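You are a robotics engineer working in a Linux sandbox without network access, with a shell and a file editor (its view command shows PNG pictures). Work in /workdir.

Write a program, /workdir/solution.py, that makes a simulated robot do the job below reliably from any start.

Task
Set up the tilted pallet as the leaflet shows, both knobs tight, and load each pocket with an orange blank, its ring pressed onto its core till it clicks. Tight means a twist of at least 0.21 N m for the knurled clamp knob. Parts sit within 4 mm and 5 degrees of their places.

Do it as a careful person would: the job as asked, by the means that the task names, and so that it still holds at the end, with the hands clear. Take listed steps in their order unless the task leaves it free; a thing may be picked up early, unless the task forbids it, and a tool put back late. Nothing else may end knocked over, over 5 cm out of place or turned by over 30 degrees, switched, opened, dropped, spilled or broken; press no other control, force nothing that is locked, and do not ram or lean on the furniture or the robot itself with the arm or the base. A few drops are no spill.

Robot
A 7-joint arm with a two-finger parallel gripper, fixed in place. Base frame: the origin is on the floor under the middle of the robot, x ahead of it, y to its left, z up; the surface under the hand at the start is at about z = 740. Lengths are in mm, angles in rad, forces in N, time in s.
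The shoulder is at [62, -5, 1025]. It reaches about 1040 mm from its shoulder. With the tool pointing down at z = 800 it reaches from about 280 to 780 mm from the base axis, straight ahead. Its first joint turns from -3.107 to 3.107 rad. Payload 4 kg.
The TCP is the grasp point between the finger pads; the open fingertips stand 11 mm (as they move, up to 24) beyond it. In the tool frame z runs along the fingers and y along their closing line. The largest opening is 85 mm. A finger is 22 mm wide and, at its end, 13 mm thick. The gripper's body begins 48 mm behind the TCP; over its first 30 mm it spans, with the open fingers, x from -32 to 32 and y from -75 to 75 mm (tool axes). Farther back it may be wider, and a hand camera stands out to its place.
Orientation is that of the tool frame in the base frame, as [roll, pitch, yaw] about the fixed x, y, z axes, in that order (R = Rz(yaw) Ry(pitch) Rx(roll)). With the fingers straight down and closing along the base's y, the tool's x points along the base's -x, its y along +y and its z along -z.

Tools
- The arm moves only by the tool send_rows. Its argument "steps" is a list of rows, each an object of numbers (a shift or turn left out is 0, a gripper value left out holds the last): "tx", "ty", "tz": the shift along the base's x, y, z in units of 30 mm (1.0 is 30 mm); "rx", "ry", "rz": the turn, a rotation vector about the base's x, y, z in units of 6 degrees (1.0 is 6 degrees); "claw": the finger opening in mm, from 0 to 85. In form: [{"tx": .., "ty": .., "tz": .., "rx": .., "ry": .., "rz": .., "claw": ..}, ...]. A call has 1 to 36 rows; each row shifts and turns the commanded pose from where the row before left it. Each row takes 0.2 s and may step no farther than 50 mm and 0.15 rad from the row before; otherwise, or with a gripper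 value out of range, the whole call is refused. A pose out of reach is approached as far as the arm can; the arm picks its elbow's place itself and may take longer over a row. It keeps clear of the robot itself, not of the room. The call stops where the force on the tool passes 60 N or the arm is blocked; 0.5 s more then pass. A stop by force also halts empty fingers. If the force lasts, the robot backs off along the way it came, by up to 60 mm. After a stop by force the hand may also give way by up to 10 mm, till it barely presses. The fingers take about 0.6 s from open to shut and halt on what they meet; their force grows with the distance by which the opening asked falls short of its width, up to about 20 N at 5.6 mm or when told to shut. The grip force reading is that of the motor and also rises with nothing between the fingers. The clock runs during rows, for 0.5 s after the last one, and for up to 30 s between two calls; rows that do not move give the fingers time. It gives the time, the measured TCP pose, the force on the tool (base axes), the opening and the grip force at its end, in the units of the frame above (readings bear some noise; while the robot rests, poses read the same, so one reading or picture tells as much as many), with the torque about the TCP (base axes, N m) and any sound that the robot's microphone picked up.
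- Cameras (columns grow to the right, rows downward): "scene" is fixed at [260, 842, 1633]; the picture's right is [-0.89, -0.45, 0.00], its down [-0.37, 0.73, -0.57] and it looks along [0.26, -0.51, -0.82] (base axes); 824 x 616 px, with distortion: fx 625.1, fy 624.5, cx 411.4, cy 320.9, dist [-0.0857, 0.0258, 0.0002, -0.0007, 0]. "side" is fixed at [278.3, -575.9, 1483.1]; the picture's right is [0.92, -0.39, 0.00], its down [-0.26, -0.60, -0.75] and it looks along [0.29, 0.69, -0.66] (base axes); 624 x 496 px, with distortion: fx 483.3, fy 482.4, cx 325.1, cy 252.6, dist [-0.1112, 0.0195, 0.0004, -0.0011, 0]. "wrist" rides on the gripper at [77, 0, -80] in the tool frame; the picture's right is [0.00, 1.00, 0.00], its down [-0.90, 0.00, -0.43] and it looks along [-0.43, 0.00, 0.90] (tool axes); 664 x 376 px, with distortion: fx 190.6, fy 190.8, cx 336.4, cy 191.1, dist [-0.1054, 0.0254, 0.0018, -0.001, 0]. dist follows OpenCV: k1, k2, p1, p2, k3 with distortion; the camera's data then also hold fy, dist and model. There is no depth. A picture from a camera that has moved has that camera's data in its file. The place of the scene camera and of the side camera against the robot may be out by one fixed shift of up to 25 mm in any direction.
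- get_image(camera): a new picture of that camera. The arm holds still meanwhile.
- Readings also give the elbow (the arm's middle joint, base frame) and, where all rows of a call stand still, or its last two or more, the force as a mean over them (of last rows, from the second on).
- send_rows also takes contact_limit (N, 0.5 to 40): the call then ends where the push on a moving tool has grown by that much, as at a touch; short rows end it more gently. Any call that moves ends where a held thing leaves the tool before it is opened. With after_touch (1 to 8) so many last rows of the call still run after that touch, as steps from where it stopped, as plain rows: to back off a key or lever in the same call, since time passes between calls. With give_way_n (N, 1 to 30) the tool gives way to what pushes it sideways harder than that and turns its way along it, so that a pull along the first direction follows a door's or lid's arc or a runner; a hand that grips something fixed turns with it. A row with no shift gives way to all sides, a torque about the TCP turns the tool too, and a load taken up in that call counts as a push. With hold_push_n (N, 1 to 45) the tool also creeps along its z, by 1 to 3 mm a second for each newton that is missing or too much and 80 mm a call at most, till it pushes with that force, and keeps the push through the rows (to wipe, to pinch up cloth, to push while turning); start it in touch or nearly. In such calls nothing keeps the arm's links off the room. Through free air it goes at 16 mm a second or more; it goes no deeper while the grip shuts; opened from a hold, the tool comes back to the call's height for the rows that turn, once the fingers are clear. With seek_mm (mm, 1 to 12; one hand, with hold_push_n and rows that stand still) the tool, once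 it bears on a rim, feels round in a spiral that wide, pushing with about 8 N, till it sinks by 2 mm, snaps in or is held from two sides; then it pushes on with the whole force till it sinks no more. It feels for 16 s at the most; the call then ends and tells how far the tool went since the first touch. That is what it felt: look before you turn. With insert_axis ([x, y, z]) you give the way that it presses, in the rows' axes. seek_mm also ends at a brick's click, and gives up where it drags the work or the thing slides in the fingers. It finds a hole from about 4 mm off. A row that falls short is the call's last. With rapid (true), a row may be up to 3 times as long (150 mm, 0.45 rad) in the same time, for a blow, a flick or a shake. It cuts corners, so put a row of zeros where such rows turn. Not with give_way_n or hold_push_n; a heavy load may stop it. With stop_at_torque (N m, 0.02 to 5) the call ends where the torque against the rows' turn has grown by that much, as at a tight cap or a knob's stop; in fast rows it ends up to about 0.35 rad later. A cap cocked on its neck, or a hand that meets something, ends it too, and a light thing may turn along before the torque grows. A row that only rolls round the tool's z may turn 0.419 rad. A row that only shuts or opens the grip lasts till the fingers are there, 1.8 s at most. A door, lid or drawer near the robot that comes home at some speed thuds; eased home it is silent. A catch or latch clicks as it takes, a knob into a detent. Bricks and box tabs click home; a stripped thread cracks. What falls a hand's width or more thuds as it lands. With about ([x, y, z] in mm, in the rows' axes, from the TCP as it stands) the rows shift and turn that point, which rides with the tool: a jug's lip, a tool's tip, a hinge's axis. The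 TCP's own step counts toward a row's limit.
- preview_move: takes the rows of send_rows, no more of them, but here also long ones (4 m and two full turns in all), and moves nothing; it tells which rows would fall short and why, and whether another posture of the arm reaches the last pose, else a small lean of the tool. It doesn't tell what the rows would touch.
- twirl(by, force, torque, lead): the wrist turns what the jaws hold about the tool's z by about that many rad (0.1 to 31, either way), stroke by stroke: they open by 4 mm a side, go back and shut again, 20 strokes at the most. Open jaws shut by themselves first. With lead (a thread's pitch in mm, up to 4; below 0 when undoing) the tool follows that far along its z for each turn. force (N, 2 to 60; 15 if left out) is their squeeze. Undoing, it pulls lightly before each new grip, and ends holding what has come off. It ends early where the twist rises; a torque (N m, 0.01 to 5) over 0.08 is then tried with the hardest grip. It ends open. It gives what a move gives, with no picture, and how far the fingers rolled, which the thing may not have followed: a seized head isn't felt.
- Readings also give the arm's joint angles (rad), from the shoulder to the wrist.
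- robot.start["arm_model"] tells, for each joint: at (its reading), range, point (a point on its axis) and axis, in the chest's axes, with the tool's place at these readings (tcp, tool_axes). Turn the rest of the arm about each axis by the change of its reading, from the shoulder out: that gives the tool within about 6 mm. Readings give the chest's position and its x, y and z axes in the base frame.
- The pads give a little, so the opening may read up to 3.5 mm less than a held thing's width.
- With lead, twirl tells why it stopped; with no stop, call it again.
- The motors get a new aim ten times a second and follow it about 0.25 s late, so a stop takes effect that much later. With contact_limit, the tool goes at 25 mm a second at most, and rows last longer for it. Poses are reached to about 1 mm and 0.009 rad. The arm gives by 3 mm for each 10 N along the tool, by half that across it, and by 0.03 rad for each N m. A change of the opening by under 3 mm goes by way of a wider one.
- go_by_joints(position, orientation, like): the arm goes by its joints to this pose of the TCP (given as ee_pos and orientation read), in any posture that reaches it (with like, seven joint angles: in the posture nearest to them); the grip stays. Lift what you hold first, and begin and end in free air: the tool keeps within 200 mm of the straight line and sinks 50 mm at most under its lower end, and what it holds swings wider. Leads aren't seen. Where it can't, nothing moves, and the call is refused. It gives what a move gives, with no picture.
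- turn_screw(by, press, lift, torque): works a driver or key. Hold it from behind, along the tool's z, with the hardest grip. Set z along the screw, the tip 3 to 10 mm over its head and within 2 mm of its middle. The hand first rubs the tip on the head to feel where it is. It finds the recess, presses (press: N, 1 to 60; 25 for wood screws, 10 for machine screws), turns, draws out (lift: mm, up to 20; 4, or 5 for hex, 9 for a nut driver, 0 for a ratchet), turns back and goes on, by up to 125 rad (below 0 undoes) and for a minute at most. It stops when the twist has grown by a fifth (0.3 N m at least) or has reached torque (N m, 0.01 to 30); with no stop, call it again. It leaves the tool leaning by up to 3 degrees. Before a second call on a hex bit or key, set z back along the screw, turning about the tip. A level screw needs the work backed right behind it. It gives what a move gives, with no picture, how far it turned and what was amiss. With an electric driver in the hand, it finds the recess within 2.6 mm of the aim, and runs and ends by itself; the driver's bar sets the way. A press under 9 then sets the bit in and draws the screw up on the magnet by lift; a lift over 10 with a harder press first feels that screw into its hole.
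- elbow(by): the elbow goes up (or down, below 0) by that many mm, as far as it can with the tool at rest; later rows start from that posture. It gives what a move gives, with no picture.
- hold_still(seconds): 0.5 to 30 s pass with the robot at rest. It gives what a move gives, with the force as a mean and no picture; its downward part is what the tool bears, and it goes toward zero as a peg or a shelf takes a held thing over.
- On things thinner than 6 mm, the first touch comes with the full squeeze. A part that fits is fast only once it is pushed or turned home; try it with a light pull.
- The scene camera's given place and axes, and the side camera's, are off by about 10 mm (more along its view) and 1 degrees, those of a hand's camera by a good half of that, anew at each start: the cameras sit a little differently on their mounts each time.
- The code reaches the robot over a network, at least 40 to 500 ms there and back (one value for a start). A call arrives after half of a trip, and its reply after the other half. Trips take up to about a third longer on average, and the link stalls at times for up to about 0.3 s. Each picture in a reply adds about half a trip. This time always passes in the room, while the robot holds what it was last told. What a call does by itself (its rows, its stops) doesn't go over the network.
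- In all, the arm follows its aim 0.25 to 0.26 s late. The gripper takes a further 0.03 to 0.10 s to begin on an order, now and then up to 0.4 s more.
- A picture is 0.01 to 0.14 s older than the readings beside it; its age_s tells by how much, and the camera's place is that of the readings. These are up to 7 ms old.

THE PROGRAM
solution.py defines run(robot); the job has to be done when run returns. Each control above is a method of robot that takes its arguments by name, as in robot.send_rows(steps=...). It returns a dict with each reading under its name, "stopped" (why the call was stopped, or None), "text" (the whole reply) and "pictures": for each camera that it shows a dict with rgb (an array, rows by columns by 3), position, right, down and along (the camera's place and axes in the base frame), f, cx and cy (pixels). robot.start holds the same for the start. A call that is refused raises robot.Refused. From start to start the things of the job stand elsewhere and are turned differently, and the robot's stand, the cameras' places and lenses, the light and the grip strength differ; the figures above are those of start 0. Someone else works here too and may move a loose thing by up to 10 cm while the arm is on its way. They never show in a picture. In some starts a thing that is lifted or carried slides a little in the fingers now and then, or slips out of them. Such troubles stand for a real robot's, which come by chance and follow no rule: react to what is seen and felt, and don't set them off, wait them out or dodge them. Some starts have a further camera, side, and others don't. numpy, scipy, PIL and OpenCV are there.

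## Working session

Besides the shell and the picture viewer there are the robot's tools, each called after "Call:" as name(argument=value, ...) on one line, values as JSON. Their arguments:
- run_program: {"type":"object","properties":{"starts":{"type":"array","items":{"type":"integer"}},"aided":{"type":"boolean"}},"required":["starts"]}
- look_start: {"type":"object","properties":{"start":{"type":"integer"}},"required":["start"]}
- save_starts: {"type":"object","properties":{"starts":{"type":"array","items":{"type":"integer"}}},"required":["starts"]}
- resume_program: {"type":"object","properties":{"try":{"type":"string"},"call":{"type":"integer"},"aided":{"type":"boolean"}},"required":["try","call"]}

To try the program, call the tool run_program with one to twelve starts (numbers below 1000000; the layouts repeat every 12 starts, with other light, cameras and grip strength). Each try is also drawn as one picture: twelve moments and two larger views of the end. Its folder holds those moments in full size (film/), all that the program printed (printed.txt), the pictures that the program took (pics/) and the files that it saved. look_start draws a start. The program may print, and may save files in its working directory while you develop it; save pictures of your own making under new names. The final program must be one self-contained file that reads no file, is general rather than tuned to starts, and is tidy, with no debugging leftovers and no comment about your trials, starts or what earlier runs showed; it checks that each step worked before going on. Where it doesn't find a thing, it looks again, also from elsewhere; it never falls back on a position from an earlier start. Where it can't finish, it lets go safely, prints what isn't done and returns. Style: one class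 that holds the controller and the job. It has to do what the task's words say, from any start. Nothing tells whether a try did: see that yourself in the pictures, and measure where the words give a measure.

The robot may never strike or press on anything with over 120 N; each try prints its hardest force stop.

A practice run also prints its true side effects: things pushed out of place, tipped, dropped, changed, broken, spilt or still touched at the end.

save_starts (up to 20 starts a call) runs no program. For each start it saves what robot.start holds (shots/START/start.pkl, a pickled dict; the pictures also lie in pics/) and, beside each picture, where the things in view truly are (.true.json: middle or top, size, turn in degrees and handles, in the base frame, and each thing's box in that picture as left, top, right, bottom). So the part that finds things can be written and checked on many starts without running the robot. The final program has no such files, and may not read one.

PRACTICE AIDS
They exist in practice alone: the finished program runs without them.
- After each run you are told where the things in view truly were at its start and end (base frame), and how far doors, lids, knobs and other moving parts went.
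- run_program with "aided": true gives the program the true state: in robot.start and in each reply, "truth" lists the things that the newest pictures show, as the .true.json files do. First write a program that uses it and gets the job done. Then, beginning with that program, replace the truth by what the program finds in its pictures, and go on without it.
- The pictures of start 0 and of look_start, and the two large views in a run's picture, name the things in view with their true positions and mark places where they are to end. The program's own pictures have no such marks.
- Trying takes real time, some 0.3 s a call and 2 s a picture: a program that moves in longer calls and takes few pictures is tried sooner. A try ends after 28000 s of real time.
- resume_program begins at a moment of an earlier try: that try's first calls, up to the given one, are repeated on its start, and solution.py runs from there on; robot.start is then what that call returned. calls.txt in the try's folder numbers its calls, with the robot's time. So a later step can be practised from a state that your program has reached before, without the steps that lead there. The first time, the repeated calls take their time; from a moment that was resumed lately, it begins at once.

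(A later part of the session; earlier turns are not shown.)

```bash
cd /workdir && cat src/c_look.py
```

```text
    # ------------------------------------------------------------ what is where

    def leaflet_gap(self, points):
        """The least distance of points from the leaflet, a prism behind its foot line."""
        if self.leaflet is None:
            return np.inf
        inside = local(self.leaflet, points)
        face = inside[:, 2] * np.sin(LEAFLET_LEAN) - inside[:, 1] * np.cos(LEAFLET_LEAN)
        box = box_distance(inside, (-LEAFLET_HALF, 0, 0), (LEAFLET_HALF, LEAFLET_DEPTH, LEAFLET_TOP))
        return np.maximum(face, box).min()

    def gap(self, points, without=None):
        """The least distance of points from the things on the table and on the pallet."""
        gaps = [self.leaflet_gap(points)]
        if self.pallet is not None:
            inside = local(self.pallet, points)
            level = local(upright(self.pallet[0], self.table, yaw_of(self.pallet)), points)
            gaps += [box_distance(inside, (-PALLET_HALF[0], -PALLET_HALF[1], -99), (*PALLET_HALF, 0)).min(),
                     box_distance(inside, (-PALLET_HALF[0], RAIL_Y - 12, 0), (PALLET_HALF[0], RAIL_Y, RAIL_TOP)).min(),
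                     box_distance(level, (-FLANGE_HALF[0], -FLANGE_HALF[1], 0), (*FLANGE_HALF, 8)).min(),
                     post_distance(np.c_[abs(inside[:, 0]), inside[:, 1:]] - (*STUDS[1], 0), 4.0, STUD_TOP).min()]
        if self.plate is not None and without is not self.plate:
            inside = local(self.plate.pose, points)
            sheet = box_distance(inside, (-PLATE_HALF[0], -PLATE_HALF[1], -PLATE_SEAT), (*PLATE_HALF, PLATE_THICK))
            pocket = POCKET_SIDE / 2 - np.abs(inside[:, None, :2] - POCKETS).sum(-1).min(-1) / np.sqrt(2)
            gaps += [np.maximum(sheet, pocket).min(),
                     box_distance(inside - (0, HANDLE_Y, 0), (-HANDLE_HALF[0], -HANDLE_HALF[1], 0),
                                  (*HANDLE_HALF, HANDLE_TOP)).min()]
        low, high = points.min(0) - 110, points.max(0) + 110
        for part in self.loose + list(self.seated.values()):
            if part is not without and part is not self.plate and (low < part.pose[0]).all() and (part.pose[0] < high).all():
                size = KINDS[part.kind]
                gaps.append(post_distance(local(part.pose, points), size.radius, size.height).min())
        return min(gaps)

    def look(self):
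        """A picture from the wrist, with the hand marked as hidden."""
        view = make_view(self.robot.get_image(camera="wrist")["pictures"]["wrist"], self.tool, self.opening)
        return self.aim_camera(view)

    def aim_camera(self, view):
        blocks = hand_blocks(view.opening)
        if self.mount is None:
            blocks = [block + step for block in blocks for step in ((8, 0, 6), (4, 7, 0), (4, -7, 0), (-6, 0, 0))]
        else:
            view.camera = compose(view.given, self.mount)
        view.hand = cover(view, [place(view.tool, block) for block in blocks], 3)
        return view

    def overview(self, azimuth, radius=540.0, height=320.0):
        """The tool pose from which the camera looks straight down from high up."""
        return self.pose_at((azimuth, radius, self.table + height - self.shoulder[2], 0, 0, -25 * DEG))

    def look_round(self, azimuths, radius=540.0, height=320.0):
        views = []
        for azimuth in sorted(azimuths, key=lambda a: abs(a - self.bearing(self.aim)[0])):
            self.go(self.overview(azimuth, radius, height), claw=85)
            views.append(self.look())
        return views

    def find_table(self, views):
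        grid = level_grid(self.shoulder + (300, 100, 0), 900, 6.0)
        green = top_view(views, [view.hand for view in views], grid, self.table)[..., GREEN] > 0.6
        green = cv2.morphologyEx(green.astype(np.uint8), cv2.MORPH_OPEN, np.ones((5, 5)))
        _, labels, stats, _ = cv2.connectedComponentsWithStats(cv2.dilate(green, np.ones((9, 9))))
        if len(stats) < 2:
            raise RuntimeError("the table isn't in sight")
        self.table_edge = cv2.convexHull(grid[(labels == 1 + stats[1:, 4].argmax()) & (green > 0)])[:, 0]

    def on_table(self, points, margin):
        """Which points lie inside the table's edge by a margin."""
        sides = np.roll(self.table_edge, -1, 0) - self.table_edge
        inward = sides[:, ::-1] * [-1, 1] / np.linalg.norm(sides, axis=1, keepdims=True)
        return (points[..., :2] @ inward.T.astype(np.float32) > (self.table_edge * inward).sum(1) + margin).all(-1)

    def fit_pallet(self, views, reaches, spread, parts=()):
        """Fits the pallet, the camera's seat on the hand and, with parts, the table's height."""
        pallet, mount, table = self.pallet, self.mount or (np.zeros(3), np.eye(3)), self.table
        models = [(lambda v: (pallet[0] + v[6:9], turn(0, 0, v[9]) @ pallet[1] @ turn(v[10], 0, 0)), pallet_walls())]
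        for k, part in enumerate(parts):
            models.append((lambda v, k=k, at=part.pose[0]: upright(at[:2] + v[12 + 2 * k:14 + 2 * k], table + v[11]),
                           part_walls(part.kind)))
        moved = lambda v: (mount[0] + v[:3], mount[1] @ turn(v[3:6]))
        spread = spread * np.r_[[6.0] * 3, [0.008] * 3, [8.0] * 3, 0.06, 0.03, 4.0, [4.0] * 2 * len(parts)]
        fit = fit_edges(views, models, spread, reaches, mount=moved)
        self.pallet, self.mount, self.table = fit.pose, moved(fit.values), table + fit.values[11]
        for view in views:
            self.aim_camera(view)
        return fit

    def find_pallet(self, views):
        """Takes the grey rectangles on the table in turn till one has the pallet's edges."""
        grid = level_grid(self.shoulder + (300, 100, 0), 800, 6.0)
        classes = top_view(views, [view.hand for view in views], grid, self.table + PALLET_MIDDLE)
        grey = (2 * classes[..., GREY] - classes.sum(-1)) * self.on_table(grid, 0)
        for _ in range(3):
            _, middle, yaw = match_shape(grey, grid, pallet_shape, 240, np.arange(0, 180, 4) * DEG)
            away = (middle - self.shoulder[:2]) @ [-np.sin(yaw), np.cos(yaw)] > 0
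            for flip in (np.pi * (not away), np.pi * away):
                self.pallet = compose(upright(middle, self.table + PALLET_MIDDLE, yaw + flip),
                                      (np.zeros(3), turn(PALLET_TILT, 0, 0)))
                if self.fit_pallet(views, (10, 7, 5, 3, 2), 1.0).share > 0.5:
                    return True
                self.mount = self.pallet = None
            grey[np.linalg.norm(grid - middle, axis=-1) < 120] = 0
        return False

    def view_pallet(self, x, y, height, yaw, lean):
        """A picture with the TCP over a point of the pallet; yaw counts from the slope's way up."""
        pose = (place(self.pallet, (x, y, 0)) + height * UP, tool_axes(yaw_of(self.pallet) + np.pi / 2 + yaw, lean))
        bearing = self.bearing(pose)
        self.make_room(bearing, hand_points(85))
        self.go(self.pose_at(bearing), claw=85)
        return self.look()

    def leaflet_clouds(self):
        if self.leaflet is None:
            return []
        across = np.linspace(-LEAFLET_HALF, LEAFLET_HALF, 9)
        top = lattice(across, [LEAFLET_TOP * np.tan(LEAFLET_LEAN)], [LEAFLET_TOP])
        foot = lattice(across, (0, LEAFLET_DEPTH), [0])
        return [place(self.leaflet, np.vstack([top, foot, (top + foot[:9]) / 2]))]

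    def hidden(self, view, plate=True):
        """The pixels of a view that show the hand, the pallet, the leaflet or the plate."""
        level = upright(self.pallet[0], self.table, yaw_of(self.pallet))
        corners = lambda half, heights: lattice(*(np.linspace(-h, h, 9) for h in half), heights)
        clouds = [np.vstack([place(self.pallet, corners(PALLET_HALF, (0, -6))), place(level, corners(FLANGE_HALF, (0, 5)))]),
                  place(self.pallet, lattice(np.linspace(-150, 150, 9), (-84, RAIL_Y), (0, RAIL_TOP)))]
        clouds += [place(self.pallet, lattice((x - 5, x + 5), (y - 5, y + 5), (0, STUD_TOP))) for x, y in STUDS]
        clouds += [place(part.pose, body_points(part.kind)) for part in self.seated.values() if part is not self.plate]
        clouds += self.leaflet_clouds()
        if plate and self.plate is not None:
            clouds += [place(self.plate.pose, corners(PLATE_HALF, (0, PLATE_THICK))),
                       place(self.plate.pose, corners(HANDLE_HALF, (0, HANDLE_TOP)) + (0, HANDLE_Y, 0))]
        return view.hand | cover(view, clouds, 2)

    def find_leaflet(self, views):
        self.leaflet = None
        grid = level_grid(place(self.pallet, (0, 250, 0)), 480, 5.0)
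        classes = top_view(views, [self.hidden(view) for view in views], grid, self.table)
        paper = (classes.sum(-1) - 2 * classes[..., GREEN]) * self.on_table(grid, 10)
        score, middle, yaw = match_shape(paper, grid, leaflet_shape, 250, yaw_of(self.pallet) + np.arange(-40, 41, 2) * DEG)
        if score > 0.6:
            self.leaflet = upright(middle, self.table, yaw)

    def fit_plate(self, views, guess, reaches):
        """The plate on the table near a guess, or None."""
        pose_of = lambda v: upright(guess[0][:2] + v[:2], self.table, yaw_of(guess) + v[2])
        fit = fit_edges(views, [(pose_of, plate_walls("table"))], (10, 10, 0.1), reaches,
                        [self.hidden(view, plate=False) for view in views])
        return SimpleNamespace(kind="plate", pose=fit.pose) if fit.share > 0.55 and fit.count > 50 else None

    def find_plate(self, views, middle, half):
        grid = level_grid(middle, half, 5.0)
        classes = top_view(views, [self.hidden(view, plate=False) for view in views], grid, self.table + 2)
        grey = (2 * classes[..., GREY] - classes.sum(-1)) * self.on_table(grid, 0)
        _, middle, yaw = match_shape(grey, grid, plate_shape, 190, np.arange(0, 360, 5) * DEG)
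        return self.fit_plate(views, upright(middle, self.table, yaw), (6, 4, 3, 2))

    def parts_in(self, view, middle, half):
        """The parts that a view shows standing on the table round a point."""
        hidden, eye = self.hidden(view), view.camera[0]
        grid = level_grid(middle, half, 2.5)
        found = []
        for kind, xy in marked_spots(view, hidden, grid, self.table):
            distance = np.linalg.norm(eye - (*xy, self.table))
            if not self.on_table(xy, 10) or distance > 2.0 * (eye[2] - self.table):
                continue
            reach = max((3 + KINDS[kind].radius / 4) * view.focal[0] / distance, 2.0)
            fit = fit_edges([view], [(lambda v: upright(xy + v[:2], self.table), part_walls(kind))], (6, 6),
                            (reach, 0.7 * reach, 0.5 * reach + 0.5, 1.8), [hidden], blur=0.3)
            expected = any(np.linalg.norm(part.pose[0] - fit.pose[0]) < 5 for part in self.candidates(kind))
            if fit.share > (0.35 if expected else 0.55) and fit.count >= (10 if expected else 15):
                found.append(SimpleNamespace(kind=kind, pose=fit.pose, merit=fit.count / distance))
        return found

    def forget(self, *parts):
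        self.loose = [other for other in self.loose if not any(other is part for part in parts)]
        if any(self.plate is part for part in parts):
            self.plate = None

    def note_parts(self, view, middle=None, half=None):
        """Brings the list of loose parts up to date from a view. Gives the parts that it shows."""
        eye = view.camera[0]
        found = self.parts_in(view, eye if middle is None else middle, half or 1.7 * (eye[2] - self.table))
        hidden = self.hidden(view)
        for part in list(self.loose):
            size = KINDS[part.kind]
            body = place(part.pose, np.c_[circle(0.7 * size.radius, 12)[0], np.full(12, size.height / 2)])
            seen = sample(view.classes * ~hidden[..., None], project(view, body)[None])[0]
            if self.stands(part) and seen[:, GREEN].mean() > 0.75 and np.linalg.norm(part.pose[0] - eye) < 2 * (eye[2] - self.table):
                self.forget(part)
        for part in sorted(found, key=lambda part: part.merit):
            room = lambda other: KINDS[part.kind].radius + KINDS[other.kind].radius - 3
            rivals = [other for other in self.loose if np.linalg.norm(other.pose[0] - part.pose[0]) < room(other)]
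            if all(part.merit > 0.7 * other.merit and self.stands(other) for other in rivals):
                self.forget(*rivals)
                self.loose.append(part)
        return found

    def note_plate(self, views, middle, half):
        """Looks for the plate on the table, unless it is in the hand or on the pallet."""
        if ("plate", 0) in self.seated or self.held and self.held.kind == "plate":
            return
        near = self.plate and self.fit_plate(views, self.plate.pose, (6, 4, 3, 2))
        self.plate = near or self.find_plate(views, middle, half)

    def survey(self):
        """Finds the table and the pallet, learns from views all round the pallet how the camera
        sits on the hand, then finds everything else."""
        self.send([shifted(self.aim, max(self.table + 360 - self.aim[0][2], 0) * UP)], claw=85)
        self.take_posture(self.overview(20 * DEG, height=360))
        views = []
        for azimuths, radius in (((20, -25, 65), 540), ((0, 45, 90, -50), 480)):
            views += self.look_round(np.array(azimuths) * DEG, radius)
            self.find_table(views)
            if self.find_pallet(views):
                break
        else:
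            raise RuntimeError("the pallet wasn't found")
        self.find_leaflet(views)
        high = list(views)
        views += [self.view_pallet(*station) for station in PALLET_VIEWS]
        self.fit_pallet(views, (14, 10, 7, 4), 1.0)
        if self.fit_pallet(views, (3, 2), 0.5).share < 0.6:
            raise RuntimeError("the pallet's edges don't agree from view to view")
        self.find_leaflet(views)
        self.note_plate(high, self.pallet[0], 650)
        for view in views:
            self.note_parts(view)
        self.fit_pallet(views, (3, 2), 0.5, [part for part in self.loose if part.kind in ("ring", "core")])

    def candidates(self, kind):
        if kind == "plate":
            return [self.plate] if self.plate else []
        return [part for part in self.loose if part.kind == kind]

    def check_hold(self):
        """Looks at the held part and corrects its pose in the hand where it has slid."""
        view, held = self.look(), self.held
        pivot = np.array([0, 0, fingertip(held.width) - 8])

        def grip_of(v):
            spin = turn(v[3:6])
            return compose((pivot + v[:3] - spin @ pivot, spin), held.pose)

        spread = (3, 1, 3, 0.02, 0.1, 0.02) if held.kind == "plate" else (2, 0.5, 3, 0.01, 0.08, 0.01)
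        fit = fit_edges([view], [(lambda v: compose(view.tool, grip_of(v)), part_walls(held.kind, KINDS[held.kind].test))],
                        spread, (9, 6, 4, 2), blur=0.3)
        self.dbg = fit
        if fit.share > 0.45 and fit.count >= 10:
            held.pose = grip_of(fit.values)

    def find_seated(self, kind, pose, view):
        """Looks for a part at a pose on the pallet. Gives the pose at which it sits, or None."""
        pose_of = lambda v: compose(pose, upright(v, 0, v[2]))
        fit = fit_edges([view], [(pose_of, part_walls(kind, KINDS[kind].test))],
                        (2, 2, 0.01 if kind == "plate" else 1e-4), (5, 3, 2), blur=0.3)
        self.dbg = fit
        if kind == "plate":
            return fit.pose if fit.share > 0.6 else None
        return pose if fit.share > 0.25 and shows_marks(view, kind, pose) else None

    def stray_likeness(self, view, kind):
        """How much each pixel looks like a part, leaving out the things that are known to look so."""
        clouds = [place(part.pose, body_points(part.kind))
                  for part in self.loose + list(self.seated.values()) if part is not self.plate]
        hidden = view.hand | cover(view, clouds + self.leaflet_clouds(), 2)
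        if kind == "knob":
            dark = [np.c_[circle(POCKET_SIDE * 0.7, 4)[0] @ turn(0, 0, np.pi / 4)[:2, :2] + middle, np.full(4, PLATE_THICK)]
                    for middle in POCKETS] + [lattice((-8, 8), (HANDLE_Y - 18, HANDLE_Y + 18), (0, HANDLE_TOP))]
            face = cover(view, [place(self.plate.pose, body_points("plate") * 0.94 + PLATE_THICK * UP)], 0)
            hidden |= self.hidden(view) & ~face | cover(view, [place(self.plate.pose, cloud) for cloud in dark], 2)
        return likeness(view, hidden)

    def stray_spots(self, view, kind):
        """The points on the table or the pallet where a view shows a part's colour that nothing known explains."""
        radius, _, _, colour = max(SOLIDS[kind])
        grid = level_grid(view.camera[0], 1.7 * (view.camera[0][2] - self.table), 3.0)
        points = np.concatenate([grid, np.full(grid.shape[:2] + (1,), self.table + 0.8 * radius)], -1)
        inside = local(self.pallet, points)
        rest = 0.8 * radius + PLATE_TOP * (("plate", 0) in self.seated)
        points[..., 2] += (rest - inside[..., 2]) / self.pallet[1][2, 2] * (abs(inside[..., :2]) < PALLET_HALF).all(-1)
        weight = sample(self.stray_likeness(view, kind), project(view, points))[..., colour] * self.on_table(grid, -10)
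        stencil = annulus(0, radius, 3.0).astype(np.float32)
        score = cv2.GaussianBlur(cv2.filter2D(np.maximum(weight, 0), -1, stencil / stencil.sum()), (0, 0), 1.0)
        peaks = (score > (0.1 if kind == "core" else 0.3)) & (score == cv2.dilate(score, np.ones((int(radius),) * 2)))
        return points[peaks]

    def fit_stray(self, kind, views, near):
        """The part that the views show near a point, however it lies, or None. Rings and cores are told apart."""
        weights = [self.stray_likeness(view, kind) for view in views]
        radius, _, _, colour = max(SOLIDS[kind])
        ticks = np.linspace(-40, 40, 28)
        points = near + lattice(ticks, ticks, ticks)
        points = points[points[:, 2] > self.table + 0.4 * radius]
        score = 0.0
        for view, weight in zip(views, weights):
            blur = 0.6 * radius * view.focal[0] / np.linalg.norm(near - view.camera[0])
            score = score + sample(cv2.GaussianBlur(weight, (0, 0), blur), project(view, points)[None])[0, :, colour]
        best = (0.3, None)
        for name in ("core", "ring") if colour == ORANGE else (kind,):
            for score_of_fit, pose in fit_solid(name, views, weights, points[score.argmax()]):
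                body = place(pose, body_points(name))
                afloat = abs(min(self.gap(body), body[:, 2].min() - self.table))
                if name == "ring" and wide_end_up(views, pose) or name == "spacer" and pose[1][2, 2] < 0:
                    pose = compose(pose, (KINDS[name].height * UP, TOOL_DOWN))
                part = SimpleNamespace(kind=name, pose=pose, merit=0.0)
                best = max(best, (score_of_fit - 0.025 * afloat, part), key=lambda choice: choice[0])
        self.dbg = best[0]
        return best[1]

    def stands(self, part):
        return part.pose[1][2, 2] > np.cos(13 * DEG) and abs(part.pose[0][2] - self.table) < 3.5

    def examine(self, kind, near):
        """Looks from several sides at what lies near a point, and notes it. Gives the part, or None."""
        views, azimuth = [], self.bearing((near, TOOL_DOWN))[0]
        self.loose.append(SimpleNamespace(kind=kind, pose=upright(near, near[2] - KINDS[kind].height / 4)))
        for yaw, lean in STRAY_VIEWS:
            bearing = self.bearing(backed((near, tool_axes(azimuth + yaw, lean)), 70 + 1.3 * KINDS[kind].radius))
            self.make_room(bearing, hand_points(85))
            self.go(self.pose_at(bearing), claw=85)
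            views.append(self.look())
        self.loose.pop()
        part = self.fit_stray(kind, views, near)
        if part:
            if self.stands(part):
                part.pose = upright(middle_of(part), self.table)
            self.loose.append(part)
        return part

    def search(self, kind, fallen=False, first=()):
        """Looks over the table from one place after another for a part of this kind that stands, or one that
        has fallen. True if one turned up."""
        ahead, tried = self.bearing((self.pallet[0], TOOL_DOWN))[0], []
        for azimuth, radius in [*first, *((ahead + azimuth * DEG, radius) for azimuth, radius in SEARCH_VIEWS)]:
            view, = self.look_round([azimuth], radius)
            if not self.plate:
                self.note_plate([view], view.camera[0], 600)
            if not fallen or kind == "plate":
                self.note_parts(view)
                if self.candidates(kind):
                    return True
                continue
            for spot in sorted(self.stray_spots(view, kind), key=lambda spot: np.linalg.norm(spot - view.camera[0])):
                if all(np.linalg.norm(spot - other) > 40 for other in tried) and len(tried) < 8:
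                    tried.append(spot)
                    part = self.examine(kind, spot)
                    if part and part.kind == kind:
                        return True
        return False
```

```bash
cd /workdir && cat src/d_plan.py && cat src/e_job.py
```

```text
    # ------------------------------------------------------------ planning

    def place_of(self, kind, index):
        """The pose in which a part is to sit; the pockets go with the plate, a ring with its core."""
        origin = np.array(KINDS[kind].places[index])
        below = self.seated.get({"core": ("plate", 0), "ring": ("core", index)}.get(kind))
        if below:
            origin[:2] = local(self.pallet, place(below.pose, (*origin[:2] * (kind == "core"), 0)))[:2]
        return place(self.pallet, origin), self.pallet[1]

    def strain(self, tools, opening, without=None):
        """A cost for tool poses that are near the end of reach or near things; infinite if one won't do."""
        spare, roll = min(map(self.spare_reach, tools)), abs(self.bearing(tools[0])[3])
        if spare < 0 or roll > WRIST_ROLL:
            return np.inf
        cloud = hand_points(opening)
        points = np.vstack([place(tool, cloud) for tool in tools])
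        gap = self.gap(points, without)
        if gap < 1.5 or points[:, 2].min() < self.table + 1:
            return np.inf
        return 4 * roll ** 2 + 0.5 * max(25 - spare, 0) + 4 * max(9 - gap, 0) + 0.3 * max(20 - gap, 0)

    def plan_seating(self, kind, grip, seat, width):
        """The cost and the pose of the best turn of a seat about its axis, for a part held at grip."""
        below = [part for part in self.seated.values() if np.linalg.norm(part.pose[0] - seat[0]) < 45]
        without = self.plate if kind == "plate" else below[0] if kind == "ring" and below else None
        best = (np.inf, None)
        for spin in np.arange(1 if kind == "plate" else 24) * 15 * DEG:
            turned = seat[0], seat[1] @ turn(0, 0, spin)
            tool = compose(turned, invert(grip))
            if 4 * self.bearing(tool)[3] ** 2 < best[0]:
                tools = [shifted(tool, height * seat[1][:, 2]) for height in (0, 15, 30, KINDS[kind].entry + HOVER)]
                best = min(best, (self.strain(tools, width + 10, without), turned), key=lambda choice: choice[0])
        return best

    @staticmethod
    def grasps(part):
        """The ways to take a part from above: (cost, tool pose, width)."""
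        size = KINDS[part.kind]
        if part.kind == "plate":
            turns = [(k * np.pi / 2, (0, HANDLE_Y), 2 * HANDLE_HALF[1 - k % 2], 0) for k in range(4)]
        else:
            turns = [(k * 15 * DEG, (0, 0), size.width, aside) for k in range(24) for aside in (0, -3, 3, -6, 6)]
        for lean in np.array([0, 7, -7, 14, -14, 21, -21, 28, -28, 35, -35]) * DEG:
            for yaw, middle, width, aside in turns:
                tips = np.r_[middle + (aside + 10 * np.sin(lean)) * np.array([np.cos(yaw), np.sin(yaw)]),
                             size.tips + 11 * abs(np.sin(lean))]
                cost = 40 * abs(lean) + 12 * (lean < 0) + 6 * abs(aside)
                if part.kind == "knob" and (lean or aside):
                    cost += REGRASP_COST
                yield cost, compose(part.pose, backed((tips, tool_axes(yaw, lean)), fingertip(width))), width

    @staticmethod
    def resting(kind, grip, width):
        """How a part held at grip can be put on the table: the way up in the tool frame, and
        how many more grips it then takes to stand it up (0 standing, 1 lying, 2 on its head)."""
        axis = grip[1][:, 2]
        across = axis * axis[2] - UP
        hand, body = hand_points(width), place(grip, body_points(kind))
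        for steps, up in enumerate((axis, across / (np.linalg.norm(across) + 1e-9), -axis)):
            if up[2] < -0.45 and (hand @ up).min() > (body @ up).min() + 1.2:
                return up, steps
        return None, np.inf

    def righting_grasps(self, part):
        """The ways to take a fallen part, across its waist or by its ends: (cost, tool pose, width)."""
        radius, low, high, _ = max(SOLIDS[part.kind])
        height, axis = KINDS[part.kind].height, part.pose[1][:, 2]
        for tilt in np.array([4, 15, 26, 36, 45, 50, 55]) * DEG:
            for azimuth in np.arctan2(axis[1], axis[0]) + np.arange(12) * 30 * DEG:
                along = turn(0, 0, azimuth) @ [np.sin(tilt), 0, -np.cos(tilt)]
                closings = [(np.cross(axis, along), (low + high) / 2, 2 * radius), (axis, height / 2, height)]
                for closing, level, width in closings[:1 + (abs(axis @ along) < 0.5)]:
                    for side in (-1, 1):
                        x = side * np.cross(closing, along)
                        x, y = x / (np.linalg.norm(x) + 1e-9), side * closing / (np.linalg.norm(closing) + 1e-9)
                        axes = np.stack([x, y, np.cross(x, y)], 1)
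                        for depth, aside in ((0.5, 0), (0.25, 0), (0.05, 0), (0.05, -2), (0.05, 2), (-0.15, -1), (-0.15, 1)):
                            tips = place(part.pose, level * UP) + axes @ (aside, 0, depth * radius)
                            yield 20 * tilt + 40 * (abs(y[2]) + 0.5 - depth), backed((tips, axes), fingertip(width)), width

    def grasp_strain(self, part, tool, width):
        way = [backed(tool, distance) for distance in (0, 15, 30, STAND_OFF)]
        return self.strain(way + [shifted(tool, height * UP) for height in (15, 30, 70)], width + 14, part)

    def plan_grasp(self, part, seat, avoid=(), most=np.inf):
        """The best grasp on a part as (cost, tool pose, width), with a cost below most. Each time that the part
        has to be put down and taken again costs REGRASP_COST. avoid lists tool axes that failed."""
        grasps = [(*grasp, False) for grasp in self.grasps(part) if part.pose[1][2, 2] > 0.7]
        if part.kind != "plate" and not self.stands(part):
            grasps += [(cost + REGRASP_COST, tool, width, True) for cost, tool, width in self.righting_grasps(part)]
        best = (most, None, None)
        for cost, tool, width, righting in sorted(grasps, key=lambda grasp: grasp[0]):
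            if cost >= best[0]:
                break
            cost += 30 * sum(np.linalg.norm(turn_between(axes, tool[1])) < 0.6 for axes in avoid)
            grip = compose(invert(tool), part.pose)
            if righting:
                cost += REGRASP_COST * self.resting(part.kind, grip, width)[1]
            if cost + 4 * self.bearing(tool)[3] ** 2 >= best[0]:
                continue
            cost += self.grasp_strain(part, tool, width)
            if cost >= best[0]:
                continue
            if part.kind == "plate":
                cost += min(self.plan_seating("plate", grip, seat, width)[0], REGRASP_COST)
            elif self.stands(part):
                sight = np.linspace(part.pose[0] + 8 * UP, place(backed(tool, STAND_OFF), CAMERA), 25)
                cost += 5 * np.clip(KINDS[part.kind].radius / 2 + 3 - self.gap(sight[3:], part), 0, 12)
            best = min(best, (cost, tool, width), key=lambda choice: choice[0])
        return best

    def free_spot(self, seat=None):
        """The tool pose that rests the held part on a clear place of the table, as upright as the grip
        allows; with a seat, so that the next grip gets it farther on its way there."""
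        held = self.held
        up, steps = self.resting(held.kind, held.pose, held.width)
        if up is None:
            up = -UP
        level = turn(swing(TOOL_DOWN @ up, UP)) @ TOOL_DOWN
        body = place(held.pose, body_points(held.kind))
        foot = body.mean(0) + up * ((body @ up).min() - body.mean(0) @ up)
        spots = [self.pose_at((azimuth, radius, self.table - self.shoulder[2], 0, 0, 0))[0]
                 for azimuth in np.arange(-90, 130, 4) * DEG for radius in range(400, 681, 35)]
        for room in (60, 25):
            for spot in sorted(spots, key=lambda spot: np.linalg.norm(spot - self.tool[0])):
                ahead = self.bearing((spot, TOOL_DOWN))[0]
                for yaw in np.array([0, 90, -90, 45, -45, 135, -135] if steps != 1 else [90, -90]) * DEG:
                    axes = turn(0, 0, ahead + yaw) @ level
                    tool = spot - axes @ foot, axes
                    points, part = place(tool, body), SimpleNamespace(kind=held.kind, pose=compose(tool, held.pose))
                    if (self.on_table(points, room + 15).all() and self.gap(points) > room
                            and self.strain([shifted(tool, height * UP) for height in (0, 20, 45)], held.width + 10) < 60
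                            and (seat is None or self.plan_grasp(part, seat, most=REGRASP_COST * (steps + 1))[1])):
                        return tool
        raise RuntimeError(f"there is no free place to put the {held.kind} down")

    # ------------------------------------------------------------ handling

    def holding(self):
        """Whether the fingers still stand as wide as the part that they took."""
        if self.held and abs(self.opening - self.held.width) > 5:
            self.held, self.dropped = None, self.held
        return self.held is not None

    def go(self, goal, claw=None):
        """Travels to a pose, by another posture if need be. False if the load was lost on the way."""
        loaded = self.held is not None
        for _ in range(3):
            arrived = self.travel(goal, claw)
            if loaded and not self.holding():
                return False
            if arrived:
                return True
            here, there = (self.bearing(pose) for pose in (self.aim, goal))
            self.send([shifted(self.aim, 40 * UP)])
            for bearing in here, there:
                bearing[1:3], bearing[4:] = (480, self.table + 380 - self.shoulder[2]), 0
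            self.send([self.pose_at(here)])
            self.take_posture(self.pose_at(there))
        raise RuntimeError("the arm can't get to where it has to be")

    def see_again(self, part):
        """The part as the camera now shows it from close by, or None; what is round it is noted too."""
        view = self.look()
        if part.kind == "plate":
            self.note_plate([view], part.pose[0], 320)
            self.note_parts(view, part.pose[0], 260)
            return self.plate
        found = [other for other in self.note_parts(view, part.pose[0], 190) if other.kind == part.kind]
        seen = min(found, key=lambda other: np.linalg.norm(other.pose[0] - part.pose[0]), default=None)
        self.forget(part, seen)
        if seen:
            self.loose.append(seen)
        return seen

    def take(self, part, tool, width, ready):
        """Goes down over a part, grips it and lifts it. True if it came along.
        ready tells whether the grip is one with which it can be seated."""
        if self.send([tool], stride=5, contact_limit=6):
            self.settle(tool, within=0.8)
        if np.linalg.norm(self.tool[0] - tool[0]) < 5:
            self.grip(0)
            if abs(self.opening - width) < 4:
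                planned, measured = (compose(invert(pose), part.pose) for pose in (tool, self.tool))
                grip = np.array([measured[0][0], planned[0][1], measured[0][2]]), planned[1]
                self.held = SimpleNamespace(kind=part.kind, pose=grip, width=width, ready=ready, taken_at=tool[0])
                self.forget(part)
                axis = part.pose[1][:, 2]
                self.send([shifted(self.aim, 30 * (axis if axis[2] > 0.9 else UP))], stride=8)
                return self.holding()
            self.grip(max(width, self.opening) + 14)
        self.send([backed(tool, STAND_OFF)], stride=20)
        return False

    def recover(self):
        """Looks for the part that has left the fingers, first along the way that it was carried."""
        lost, self.dropped = self.dropped, None
        here, there = self.bearing(self.tool)[:2], self.bearing((lost.taken_at, TOOL_DOWN))[:2]
        self.send([shifted(self.aim, 50 * UP)], claw=85)
        self.search(lost.kind, fallen=True, first=[(here + there) / 2, there, here])

    def fetch(self, kind, seat):
        """Picks up a part of this kind, a fallen one first, after a last look at it from just above."""
        avoid = []
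        for _ in range(12):
            if self.dropped:
                self.recover()
            if not (self.candidates(kind) or self.search(kind) or self.search(kind, fallen=True)):
                raise RuntimeError(f"no {kind} was found")
            plans = [(self.plan_grasp(part, seat, avoid), part) for part in self.candidates(kind)]
            plans = [plan for plan in plans if plan[0][1]]
            if not plans:
                raise RuntimeError(f"there is no way to grip the {kind}")
            (cost, tool, width), part = min(plans, key=lambda plan: (self.stands(plan[1]), plan[0][0]))
            self.go(backed(tool, STAND_OFF), claw=width + 14)
            seen = self.see_again(part) if self.stands(part) else part
            if seen:
                moved = np.linalg.norm(seen.pose[0] - part.pose[0]) + 60 * abs(wrap(yaw_of(seen.pose) - yaw_of(part.pose)))
                tool = compose(seen.pose, compose(invert(part.pose), tool))
                if moved > 8 or self.grasp_strain(seen, tool, width) == np.inf:
                    continue
                if self.take(seen, tool, width, ready=cost < REGRASP_COST):
                    return
                if not self.dropped and not self.stands(seen):
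                    self.forget(seen)
                    self.dropped = SimpleNamespace(kind=kind, taken_at=tool[0])
            avoid.append(tool[1])
        raise RuntimeError(f"no {kind} could be picked up")

    def tool_over(self, seat, height):
        """The tool pose that has the held part so high over a seat."""
        return compose(shifted(seat, height * seat[1][:, 2]), invert(self.held.pose))

    def height_over(self, seat):
        return local(seat, place(self.tool, self.held.pose[0]))[2]

    def release(self, away):
        """Lets the held part go and draws the hand clear of it."""
        self.grip(self.held.width + 10)
        self.held = None
        self.send([shifted(self.aim, 45 * away)], stride=15, rest=1)

    def set_down(self, seat=None):
        """Puts the held part on the table. With a seat it is then looked at, to take a better grip on it."""
        held, tool = self.held, self.free_spot(seat)
        if not self.go(shifted(tool, 25 * UP)):
            return
        self.settle(shifted(tool, 25 * UP))
        self.send([shifted(tool, -8 * UP)], stride=2, contact_limit=3)
        if not self.holding():
            return
        self.release(UP)
        part = SimpleNamespace(kind=held.kind, pose=compose(tool, held.pose))
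        if held.kind == "plate":
            self.plate = part
        elif seat is not None and not self.examine(held.kind, middle_of(part)):
            self.dropped = SimpleNamespace(kind=held.kind, taken_at=tool[0])

    def feel(self, seat, force, width):
        """Lets the held part feel round on a rim till it finds its way down."""
        self.send([], rest=4, hold_push_n=force, seek_mm=width, insert_axis=(-seat[1][:, 2]).tolist())

    def insert(self, seat):
        """Lowers the held part onto its seat. True if it got as far as it can go by a push."""
        kind = self.held.kind
        size = KINDS[kind]
        above = self.tool_over(seat, size.entry + 5)
        self.send([above], stride=10, contact_limit=8)
        if kind == "plate":
            self.settle(above, level=0.007)
        else:
            self.settle(above, self.held.pose[0])
        self.heard = ""
        for push, depth in zip(size.push * np.array([1, 1.5, 2]), (4, 7, 10)):
            if not self.holding():
                return False
            self.send([self.tool_over(seat, -depth)], stride=2, contact_limit=float(push))
            if self.holding() and self.height_over(seat) > size.entry - 3:
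                self.feel(seat, 6 if kind == "knob" else 8, 6 if kind == "core" else 4)
            if not self.holding():
                return False
            height = self.height_over(seat)
            if kind == "knob":
                return abs(height - size.entry) < 5
            if "snap" in self.heard if kind == "ring" else height < 2.5:
                return True
        return kind in ("spacer", "core") and height < size.entry - 6

    def twirl(self, by, **options):
        self.call("twirl", by=by, force=15.0, lead=float(np.sign(by)) * THREAD_PITCH, **options)
        self.aim = self.tool
        return abs(self.reply.get("fingers rolled", 0.0))

    def tighten(self, seat):
        """Screws the knob down its stud till it is tight. Where it jams on the way, or never
        comes to a stop, it is taken off again. True if it is tight."""
        rolled = 0.0
        for _ in range(7):
            rolled += self.twirl(25.0, torque=KNOB_TWIST)
            stop = str(self.reply["stopped"])
            slips_at = re.search(r"about (\d*\.\d+) N m", stop)
            if "torque asked" in stop or slips_at and float(slips_at[1]) >= KNOB_TIGHT:
                if rolled > LEAST_KNOB_TURN:
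                    return True
                break
            height = max(KINDS["knob"].entry - rolled * THREAD_PITCH / (2 * np.pi), 1.0)
            axes = turn(swing(self.tool[1][:, 2], -seat[1][:, 2])) @ self.tool[1]
            self.send([(self.tool_over(seat, height)[0], axes)])
            self.settle(self.aim, within=0.9)
        for _ in range(4):
            self.twirl(-25.0)
            if self.opening < self.held.width + 5:
                break
        self.grip(0)
        return False

    def seat_held(self, seat):
        """Carries the held part to its seat, puts it in and lets go. True if that went as it should."""
        kind = self.held.kind
        size, axis = KINDS[kind], seat[1][:, 2]
        if not self.go(self.tool_over(seat, size.entry + HOVER)):
            return False
        self.check_hold()
        if kind == "knob" and np.linalg.norm(self.held.pose[0][:2]) + 25 * np.linalg.norm(self.held.pose[1][:2, 2]) > 5:
            self.held.ready = False
            return False
        if self.insert(seat) and (kind != "knob" or self.tighten(seat)):
            self.release(axis)
            return True
        if self.holding():
            self.send([shifted(self.aim, (size.entry + HOVER - self.height_over(seat)) * axis)], stride=8)
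        return False

    def fit(self, kind, index):
        """One step of the leaflet: brings a part to its place and makes sure that it sits there."""
        misses = 0
        for _ in range(14):
            goal = self.place_of(kind, index)
            if not self.holding():
                self.fetch(kind, goal)
                misses = 0
            held = self.held
            seat = self.plan_seating(kind, held.pose, goal, held.width)[1] if held.ready and misses < 2 else None
            if seat is None:
                self.set_down(goal)
            elif not self.seat_held(seat):
                misses += 1
            elif self.confirm(kind, index, seat):
                return
            else:
                self.dropped = held
        raise RuntimeError(f"a {kind} wouldn't go into its place")

    def confirm(self, kind, index, seat):
        """Looks whether a part sits in its place, from a second side if need be, and notes it there."""
        pose = self.find_seated(kind, seat, self.look())
        if pose is None:
            x, y, _ = local(self.pallet, seat[0])
            pose = self.find_seated(kind, seat, self.view_pallet(x, y, 130, 0, 8 * DEG))
        if pose is not None:
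            self.seated[kind, index] = SimpleNamespace(kind=kind, pose=pose)
            self.plate = self.seated.get(("plate", 0), self.plate)
        return pose is not None

    def withdraw(self):
        """Puts down whatever the hand still holds and takes the hand clear."""
        if self.holding():
            self.set_down()
        azimuth = self.bearing((self.pallet[0], TOOL_DOWN) if self.pallet else self.aim)[0]
        self.go(self.overview(azimuth, 480), claw=85)

    def run(self):
        steps = [(kind, index) for kind, size in KINDS.items() for index in range(len(size.places))]
        try:
            self.survey()
            for step in steps:
                self.fit(*step)
        except (RuntimeError, self.robot.Refused) as trouble:
            print(f"Stopped: {trouble}.")
        try:
            self.withdraw()
        except (RuntimeError, self.robot.Refused) as trouble:
            print(f"The hand isn't clear: {trouble}.")
        left = [f"{kind} {index + 1}" for kind, index in steps if (kind, index) not in self.seated]
        print("Not done: " + ", ".join(left) + "." if left else "The pallet is set up and loaded.")


def run(robot):
    PalletLoader(robot).run()
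```

```bash
cd /workdir && cat dev_tail.py fast.py drop1.py an.py t25.py stray.py; ls runs
```

```text
import pickle as _pk, time as _tm, traceback as _tb
np.set_printoptions(precision=1,suppress=True,linewidth=200)
class _Spy:
    def __init__(s, robot):
        s._r=robot; s.start=robot.start; s.Refused=robot.Refused; s.log=[('start',{},{k:v for k,v in robot.start.items() if k!='pictures'},0)]
    def __getattr__(s,name):
        f=getattr(s._r,name)
        def g(**kw):
            t=_tm.time(); r=f(**kw); s.log.append((name,kw,r,_tm.time()-t))
            if r.get('stopped') or 'out of reach' in r['text'] or 'heard' in r['text'] or name=='twirl':
                j=_J[0]; loc=local(j.pallet,r['ee_pos']) if j.pallet is not None and 'ee_pos' in r else ''
                _say('     #%d'%(len(s.log)-1),name,[k for k in kw if k!='steps' and name!='twirl'],loc,'w',r.get('grip_width'),str(r.get('stopped'))[:46],[l[:48] for l in r['text'].split('\n') if l.startswith(('heard','fingers r','the tool went','out of r'))])
            return r
        return g
_J=[None]; _out=[]
def _say(*a): _out.append(' '.join(map(str,a)))
def _short(x):
    if isinstance(x,SimpleNamespace) and hasattr(x,'pose') and hasattr(x,'kind'): return '%s%s'%(x.kind,x.pose[0])
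    if isinstance(x,tuple) and len(x)==2 and isinstance(x[1],np.ndarray): return str(x[0])
    if isinstance(x,(str,int,float,bool,type(None),np.bool_)): return str(x)
    return '.'
def _wrap(name):
    f=getattr(PalletLoader,name)
    def g(self,*a,**k):
        _J[0]=self; n=len(self.robot.log); self.dbg=None
        if name=='fit': _say('== fit',a,'t',self.reply['time'])
        _S.append((n,name,a[:2] if name=='find_seated' else a,_pk.dumps({k:v for k,v in self.__dict__.items() if k not in('robot','reply','dbg')})))
        r=f(self,*a,**k); d=self.dbg; self.dbg=None
        extra=''
        if d is not None and hasattr(d,'values'): extra='%s share %.2f n %d'%(np.where(np.arange(len(d.values))>=(3 if len(d.values)==6 else 2),d.values/DEG,d.values),d.share,d.count)
        if name=='examine': extra='near %s'%a[1]+(' tilt %.0f'%(np.arccos(r.pose[1][2,2])/DEG) if r else '')+' sc %.2f'%d
        if name=='take': b=self.bearing(a[1]); extra='lean %.0f roll %.0f w %.1f'%(np.hypot(*b[4:])/DEG,b[3]/DEG,self.opening)+' tilt %.0f ready %s'%(np.arccos(min(a[0].pose[1][2,2],1))/DEG,k['ready'])
        if name=='insert' and self.held: extra='at %s'%local(a[0],place(self.tool,self.held.pose[0]))
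        if name=='survey': extra='%s table %.1f mount %s %s'%(self.pallet[0],self.table,self.mount[0],sorted(p.kind[0] for p in self.loose))
        if name!='fit' and not(name=='go' and r) and not(name=='confirm' and r) and not(name=='search' and n==len(self.robot.log)): _say('  #%d'%n,name,*[_short(x) for x in a[:1]],'->',_short(r),extra)
        return r
    setattr(PalletLoader,name,g)
_S=[]
for _n in _WRAP if '_WRAP' in globals() else 'survey search fit go see_again take set_down insert tighten check_hold find_seated recover examine confirm'.split():
    if hasattr(PalletLoader,_n): _wrap(_n)
_run=run
def run(robot):
    spy=_Spy(robot); t=_tm.time()
    try: _run(spy)
    except Exception: _say(_tb.format_exc()); print(_tb.format_exc()[-300:])
    _pk.dump(spy.log,open('log.pkl','wb')); _pk.dump(_S,open('states.pkl','wb')); open('trace.txt','w').write('\n'.join(_out)+'\n')
    print('calls',len(spy.log),'real %.0f'%(_tm.time()-t),'in calls %.0f'%sum(l[3] for l in spy.log),'seated',len(_J[0].seated))

def _tight(self, seat):
    self.call("twirl", by=3.0, force=15.0, torque=KNOB_TWIST, lead=THREAD_PITCH); self.aim=self.tool
    return True
PalletLoader.tighten=_tight

def _tight(self, seat):
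    self.call("twirl", by=6.0, force=15.0, torque=KNOB_TWIST, lead=THREAD_PITCH); self.aim=self.tool
    return True
PalletLoader.tighten=_tight
_NM={'spacer':'brass spacer','core':'orange cored blank','knob':'knurled clamp knob','ring':'orange blank ring','plate':'pocket plate'}
def _drop_travel(self,goal,frac):
    got=[]; send=self.send
    self.send=lambda path,*a,**k: got.append(path) or True
    self.travel(goal); del self.send
    path=got[0]; k=max(1,min(len(path),int(frac*len(path))+1)); rows=[]; last=self.aim
    for n,pose in enumerate(path[:k+2]):
        shift,spin=pose[0]-last[0],turn_between(last[1],pose[1]); c=int(max(np.linalg.norm(shift)/28,np.linalg.norm(spin)/.14))+1
        for _ in range(c): rows.append(dict(zip(("tx","ty","tz","rx","ry","rz"),(np.r_[shift/30,spin/(6*DEG)]/c).tolist())))
        if n==k-1: rows[-1]['claw']=self.held.width+14
        if n==k-1: at=compose(pose,self.held.pose)
        last=pose
    for f in range(0,len(rows),36): self.call('send_rows',steps=rows[f:f+36])
    self.aim=self.tool; self.held=None; return at
def _truths(self,kind):
    return [t for t in self.robot.log[-1][2]['truth'] if t['name']==_NM[kind]]
def _drop_run(self):
    self.survey(); rng=np.random.default_rng(int(abs(self.mount[0][0])*1e4)); spacers=rng.random()<0.4
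    for kind,size in KINDS.items():
        for index in range(len(size.places)):
            if kind=='ring' and ('core',index) not in self.seated or kind=='core' and index in(1,3) and 0: continue
            ok=True
            for rep in range({'spacer':5*spacers,'plate':0,'knob':3,'core':1,'ring':1}[kind]):
                seat=self.place_of(kind,index)
                try: self.fetch(kind,seat)
                except RuntimeError as e: _say('nofetch',e); ok=False; break
                cost,seat=self.plan_seating(kind,self.held.pose,seat,self.held.width)
                if seat is None: break
                frac=rng.random()**0.7; at=_drop_travel(self,self.tool_over(seat,size.entry+HOVER),frac)
                self.send([shifted(self.aim,60*UP)],claw=85); self.call('hold_still',seconds=2.0)
                az,rad=self.bearing(self.tool)[:2]; view,=self.look_round([az],min(max(rad,420),620),320)
                known=[p.pose[0] for p in self.loose+list(self.seated.values()) if p.kind==kind]+[np.array(x) for x in _LOST]
                T=[t for t in _truths(self,kind) if all(np.linalg.norm(np.array(t['centre'])-k-[0,0,size.height/2])>14 for k in known)]
                t=min(T,key=lambda t:np.linalg.norm(t['centre']-at[0]),default=None)
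                n=len(self.robot.log)
                if t is None: _say('DROP',n,kind,'%.2f'%frac,local(self.pallet,at[0]),'not seen'); ok=False; break
                c=np.array(t['centre']); good=t['tilt']<3 and abs(c[2]-740-size.height/2)<2
                _say('DROP',n,kind,'%.2f'%frac,'from',local(self.pallet,at[0]).round(),'h %.0f'%(at[0][2]-740),'to',local(self.pallet,c).round(),'z',c[2],'tilt',t['tilt'],'moved %.0f'%np.linalg.norm((c-at[0])[:2]),'OK' if good else 'BAD')
                self.note_parts(view)
                if not good:
                    ok=False; _LOST.append(c-[0,0,size.height/2])
                    self.forget(*[p for p in self.loose if np.linalg.norm(p.pose[0][:2]-c[:2])<20])
                    _S.append((n,'stray',(kind,t),_pk.dumps({k:v for k,v in self.__dict__.items() if k not in('robot','reply','dbg')})))
                    az=self.bearing((c,TOOL_DOWN))[0]
                    for yaw,lean in((0,-25),(0,25),(80,10),(-80,10)):
                        ax=tool_axes(az+yaw*DEG,-lean*DEG+0) if 0 else tool_axes(az+yaw*DEG,lean*DEG)
                        b=self.bearing(backed((c,ax),95)); self.make_room(b,hand_points(85)); self.travel(self.pose_at(b),claw=85); self.look()
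                    break
            if ok:
                try: self.fit(kind,index)
                except RuntimeError as e: _say('nofit',e)
        if kind=='spacer' and len(self.seated)<2: return
_LOST=[]
PalletLoader.run=_drop_run
import sys,glob,re
for d in sorted(glob.glob(f'/workdir/runs/{sys.argv[1]}*')):
    try: L=open(d+'/trace.txt').read().split('\n')
    except Exception: print(d,'no trace'); continue
    print('####',d.split('/')[-1],open(d+'/printed.txt').read().strip().split('\n')[-1]); step=''
    for l in L:
        if l.startswith('=='): step=re.sub(r"[^a-z0-9]",'',l.split(' t ')[0][6:]); continue
        nums=lambda t:[float(x) for x in re.findall(r'-?\d+\.?\d*',t)]
        w=l.split()
        if len(w)<2: continue
        k=w[1]; bad=True
        if k=='survey': bad=l.count("', '")!=13
        elif k=='see_again' and '-> None' not in l:
            a,b=re.findall(r'\[(.*?)\]',l)[:2]; a,b=nums(a),nums(b); bad=abs(a[0]-b[0])+abs(a[1]-b[1])>8
        elif k in('take','insert','tighten'): bad='True' not in l
        elif k=='check_hold':
            v=nums(re.findall(r'\[(.*?)\]',l)[-1]); bad=max(map(abs,v[:3]))>1.5 or max(map(abs,v[3:]))>3 or nums(l.split('share')[1])[0]<0.6
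        elif k=='find_seated' and '-> None' not in l:
            v=nums(re.findall(r'\[(.*?)\]',l)[-1]); bad=max(map(abs,v[:2]))>2 and 'knob' not in l or nums(l.split('share')[1])[0]<0.4
        elif k=='twirl': bad=not('None' in l or 'rose to the torque' in l)
        elif k=='send_rows': bad=not(("['contact_limit']" in l and ('force on the tool c' in l or 'snap' in l) and 'thud' not in l) or ('seek_mm' in l and step.startswith('knob')))
        if bad: print(step,re.sub(r'\s+',' ',l).replace("['hold_push_n', 'seek_mm', 'insert_axis']",'seek').replace('stopped in row','row').replace("'the tool went since the first touch: ",'')[:int(sys.argv[2]) if len(sys.argv)>2 else 150])
from stray import *
from multiprocessing import Pool
S=pickle.load(open(sys.argv[1],'rb'))
def one(i):
    s=S[i]; j,V=job_of(s); c=np.array(s['t']['centre']); k=s['kind']
    for o in S[:i]:
        if o['run']==s['run']: j.loose.append(SimpleNamespace(kind=o['kind'],pose=upright(o['t']['centre'],o['t']['centre'][2]-KINDS[o['kind']].height/2)))
    t=time.time(); sp=j.stray_spots(V[0],k); d=np.linalg.norm(sp-c,axis=1) if len(sp) else np.array([999.])
    near=sp[d.argmin()] if d.min()<50 else c+[8,-8,5]
    t1=time.time(); p=j.fit_stray(k,V[1:],near); t2=time.time()
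    txt='%d %s true %d spots %d rank %d d %.0f | %.1fs %.1fs '%(i,k,s['t']['tilt'],len(sp),d.argmin(),d.min(),t1-t,t2-t1)
    if not p: return txt+'NONE',None
    e=place(p.pose,(0,0,KINDS[p.kind].height/2))-c; tl=np.arccos(p.pose[1][2,2])/DEG
    bad=np.linalg.norm(e)>2.5 or abs(tl-s['t']['tilt'])>7 or p.kind!=k
    return txt+'%s tilt %.0f err %s sc %.2f %s'%(p.kind,tl,e.round(1),j.dbg,'BAD'*int(bad)),[cut(v,c,place(p.pose,body_points(p.kind)),f'{i}',KINDS[k].radius*2.2) for v in V] if bad else None
if __name__=='__main__':
    R=Pool(2).map(one,[int(a) for a in sys.argv[2:]] or range(len(S)))
    for t,_ in R: print(t)
    ims=[im for _,x in R if x for im in x]
    if ims: mont(ims[:40],5,'v/m.png')
from off import *
import os
def strays(pat='014'):
    out=[]
    for run in [os.path.basename(d) for d in sorted(glob.glob(f'/workdir/runs/{pat}*'))]:
        log=loadlog(run); S=pickle.load(open(f'/workdir/runs/{run}/states.pkl','rb'))
        for n,name,a,st in S:
            if name!='stray' or a[1]['centre'][2]<700: continue
            calls=[n-1]+[i for i in range(n,min(n+14,len(log))) if log[i][0]=='get_image'][:4]; pics=[]
            for c in calls:
                pics.append((log[c][2]['pictures']['wrist'],[l[2] for l in log[:c] if 'ee_pos' in l[2]][-1],log[c][2]['truth']))
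            out.append(dict(run=run,n=n,kind=a[0],t=a[1],state=st,start=log[0][2],pics=pics))
    return out
def job_of(s):
    j=newjob([(0,0,s['start'])]); j.__dict__.update(pickle.loads(s['state'])); V=[]
    for pic,reply,truth in s['pics']:
        j.reply=reply; v=j.aim_camera(make_view(pic,j.tool,j.opening)); v.truth=truth; V.append(v)
    return j,V
def cut(v,c,pts=None,label='',size=60,mask=None):
    d=np.linalg.norm(v.camera[0]-c); s=4
    im=show(v,mask,pts,s=s); m=(project(v,np.array(c))*s).astype(int); h=int(size*190/d*s)
    im=cv2.copyMakeBorder(im,1000,1000,1000,1000,0); m=np.clip(m,-500,3000)+1000
    im=cv2.resize(im[m[1]-h:m[1]+h,m[0]-h:m[0]+h],(200,200),interpolation=cv2.INTER_AREA); cv2.putText(im,label,(2,12),0,0.4,(0,255,255),1); return im
if __name__=='__main__':
    S=strays(); pickle.dump(S,open('strays.pkl','wb')); print([(i,s['kind'],s['t']['tilt']) for i,s in enumerate(S)])
002_start6
003_start0
004_start0
005_start0
006_start0
007_start0
008_start12
008_start13
008_start14
008_start15
008_start16
008_start17
010_start24
010_start25
010_start26
010_start27
010_start28
010_start29
010_start30
010_start31
010_start32
010_start33
010_start34
010_start35
011_start24
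012_start25
012_start26
012_start27
012_start28
012_start30
012_start31
013_start29
013_start32
013_start33
013_start34
013_start35
013_start36
013_start37
013_start38
013_start39
013_start40
013_start42
013_start43
014_start24
014_start25
014_start26
014_start27
014_start28
014_start29
014_start30
014_start31
014_start32
014_start33
```

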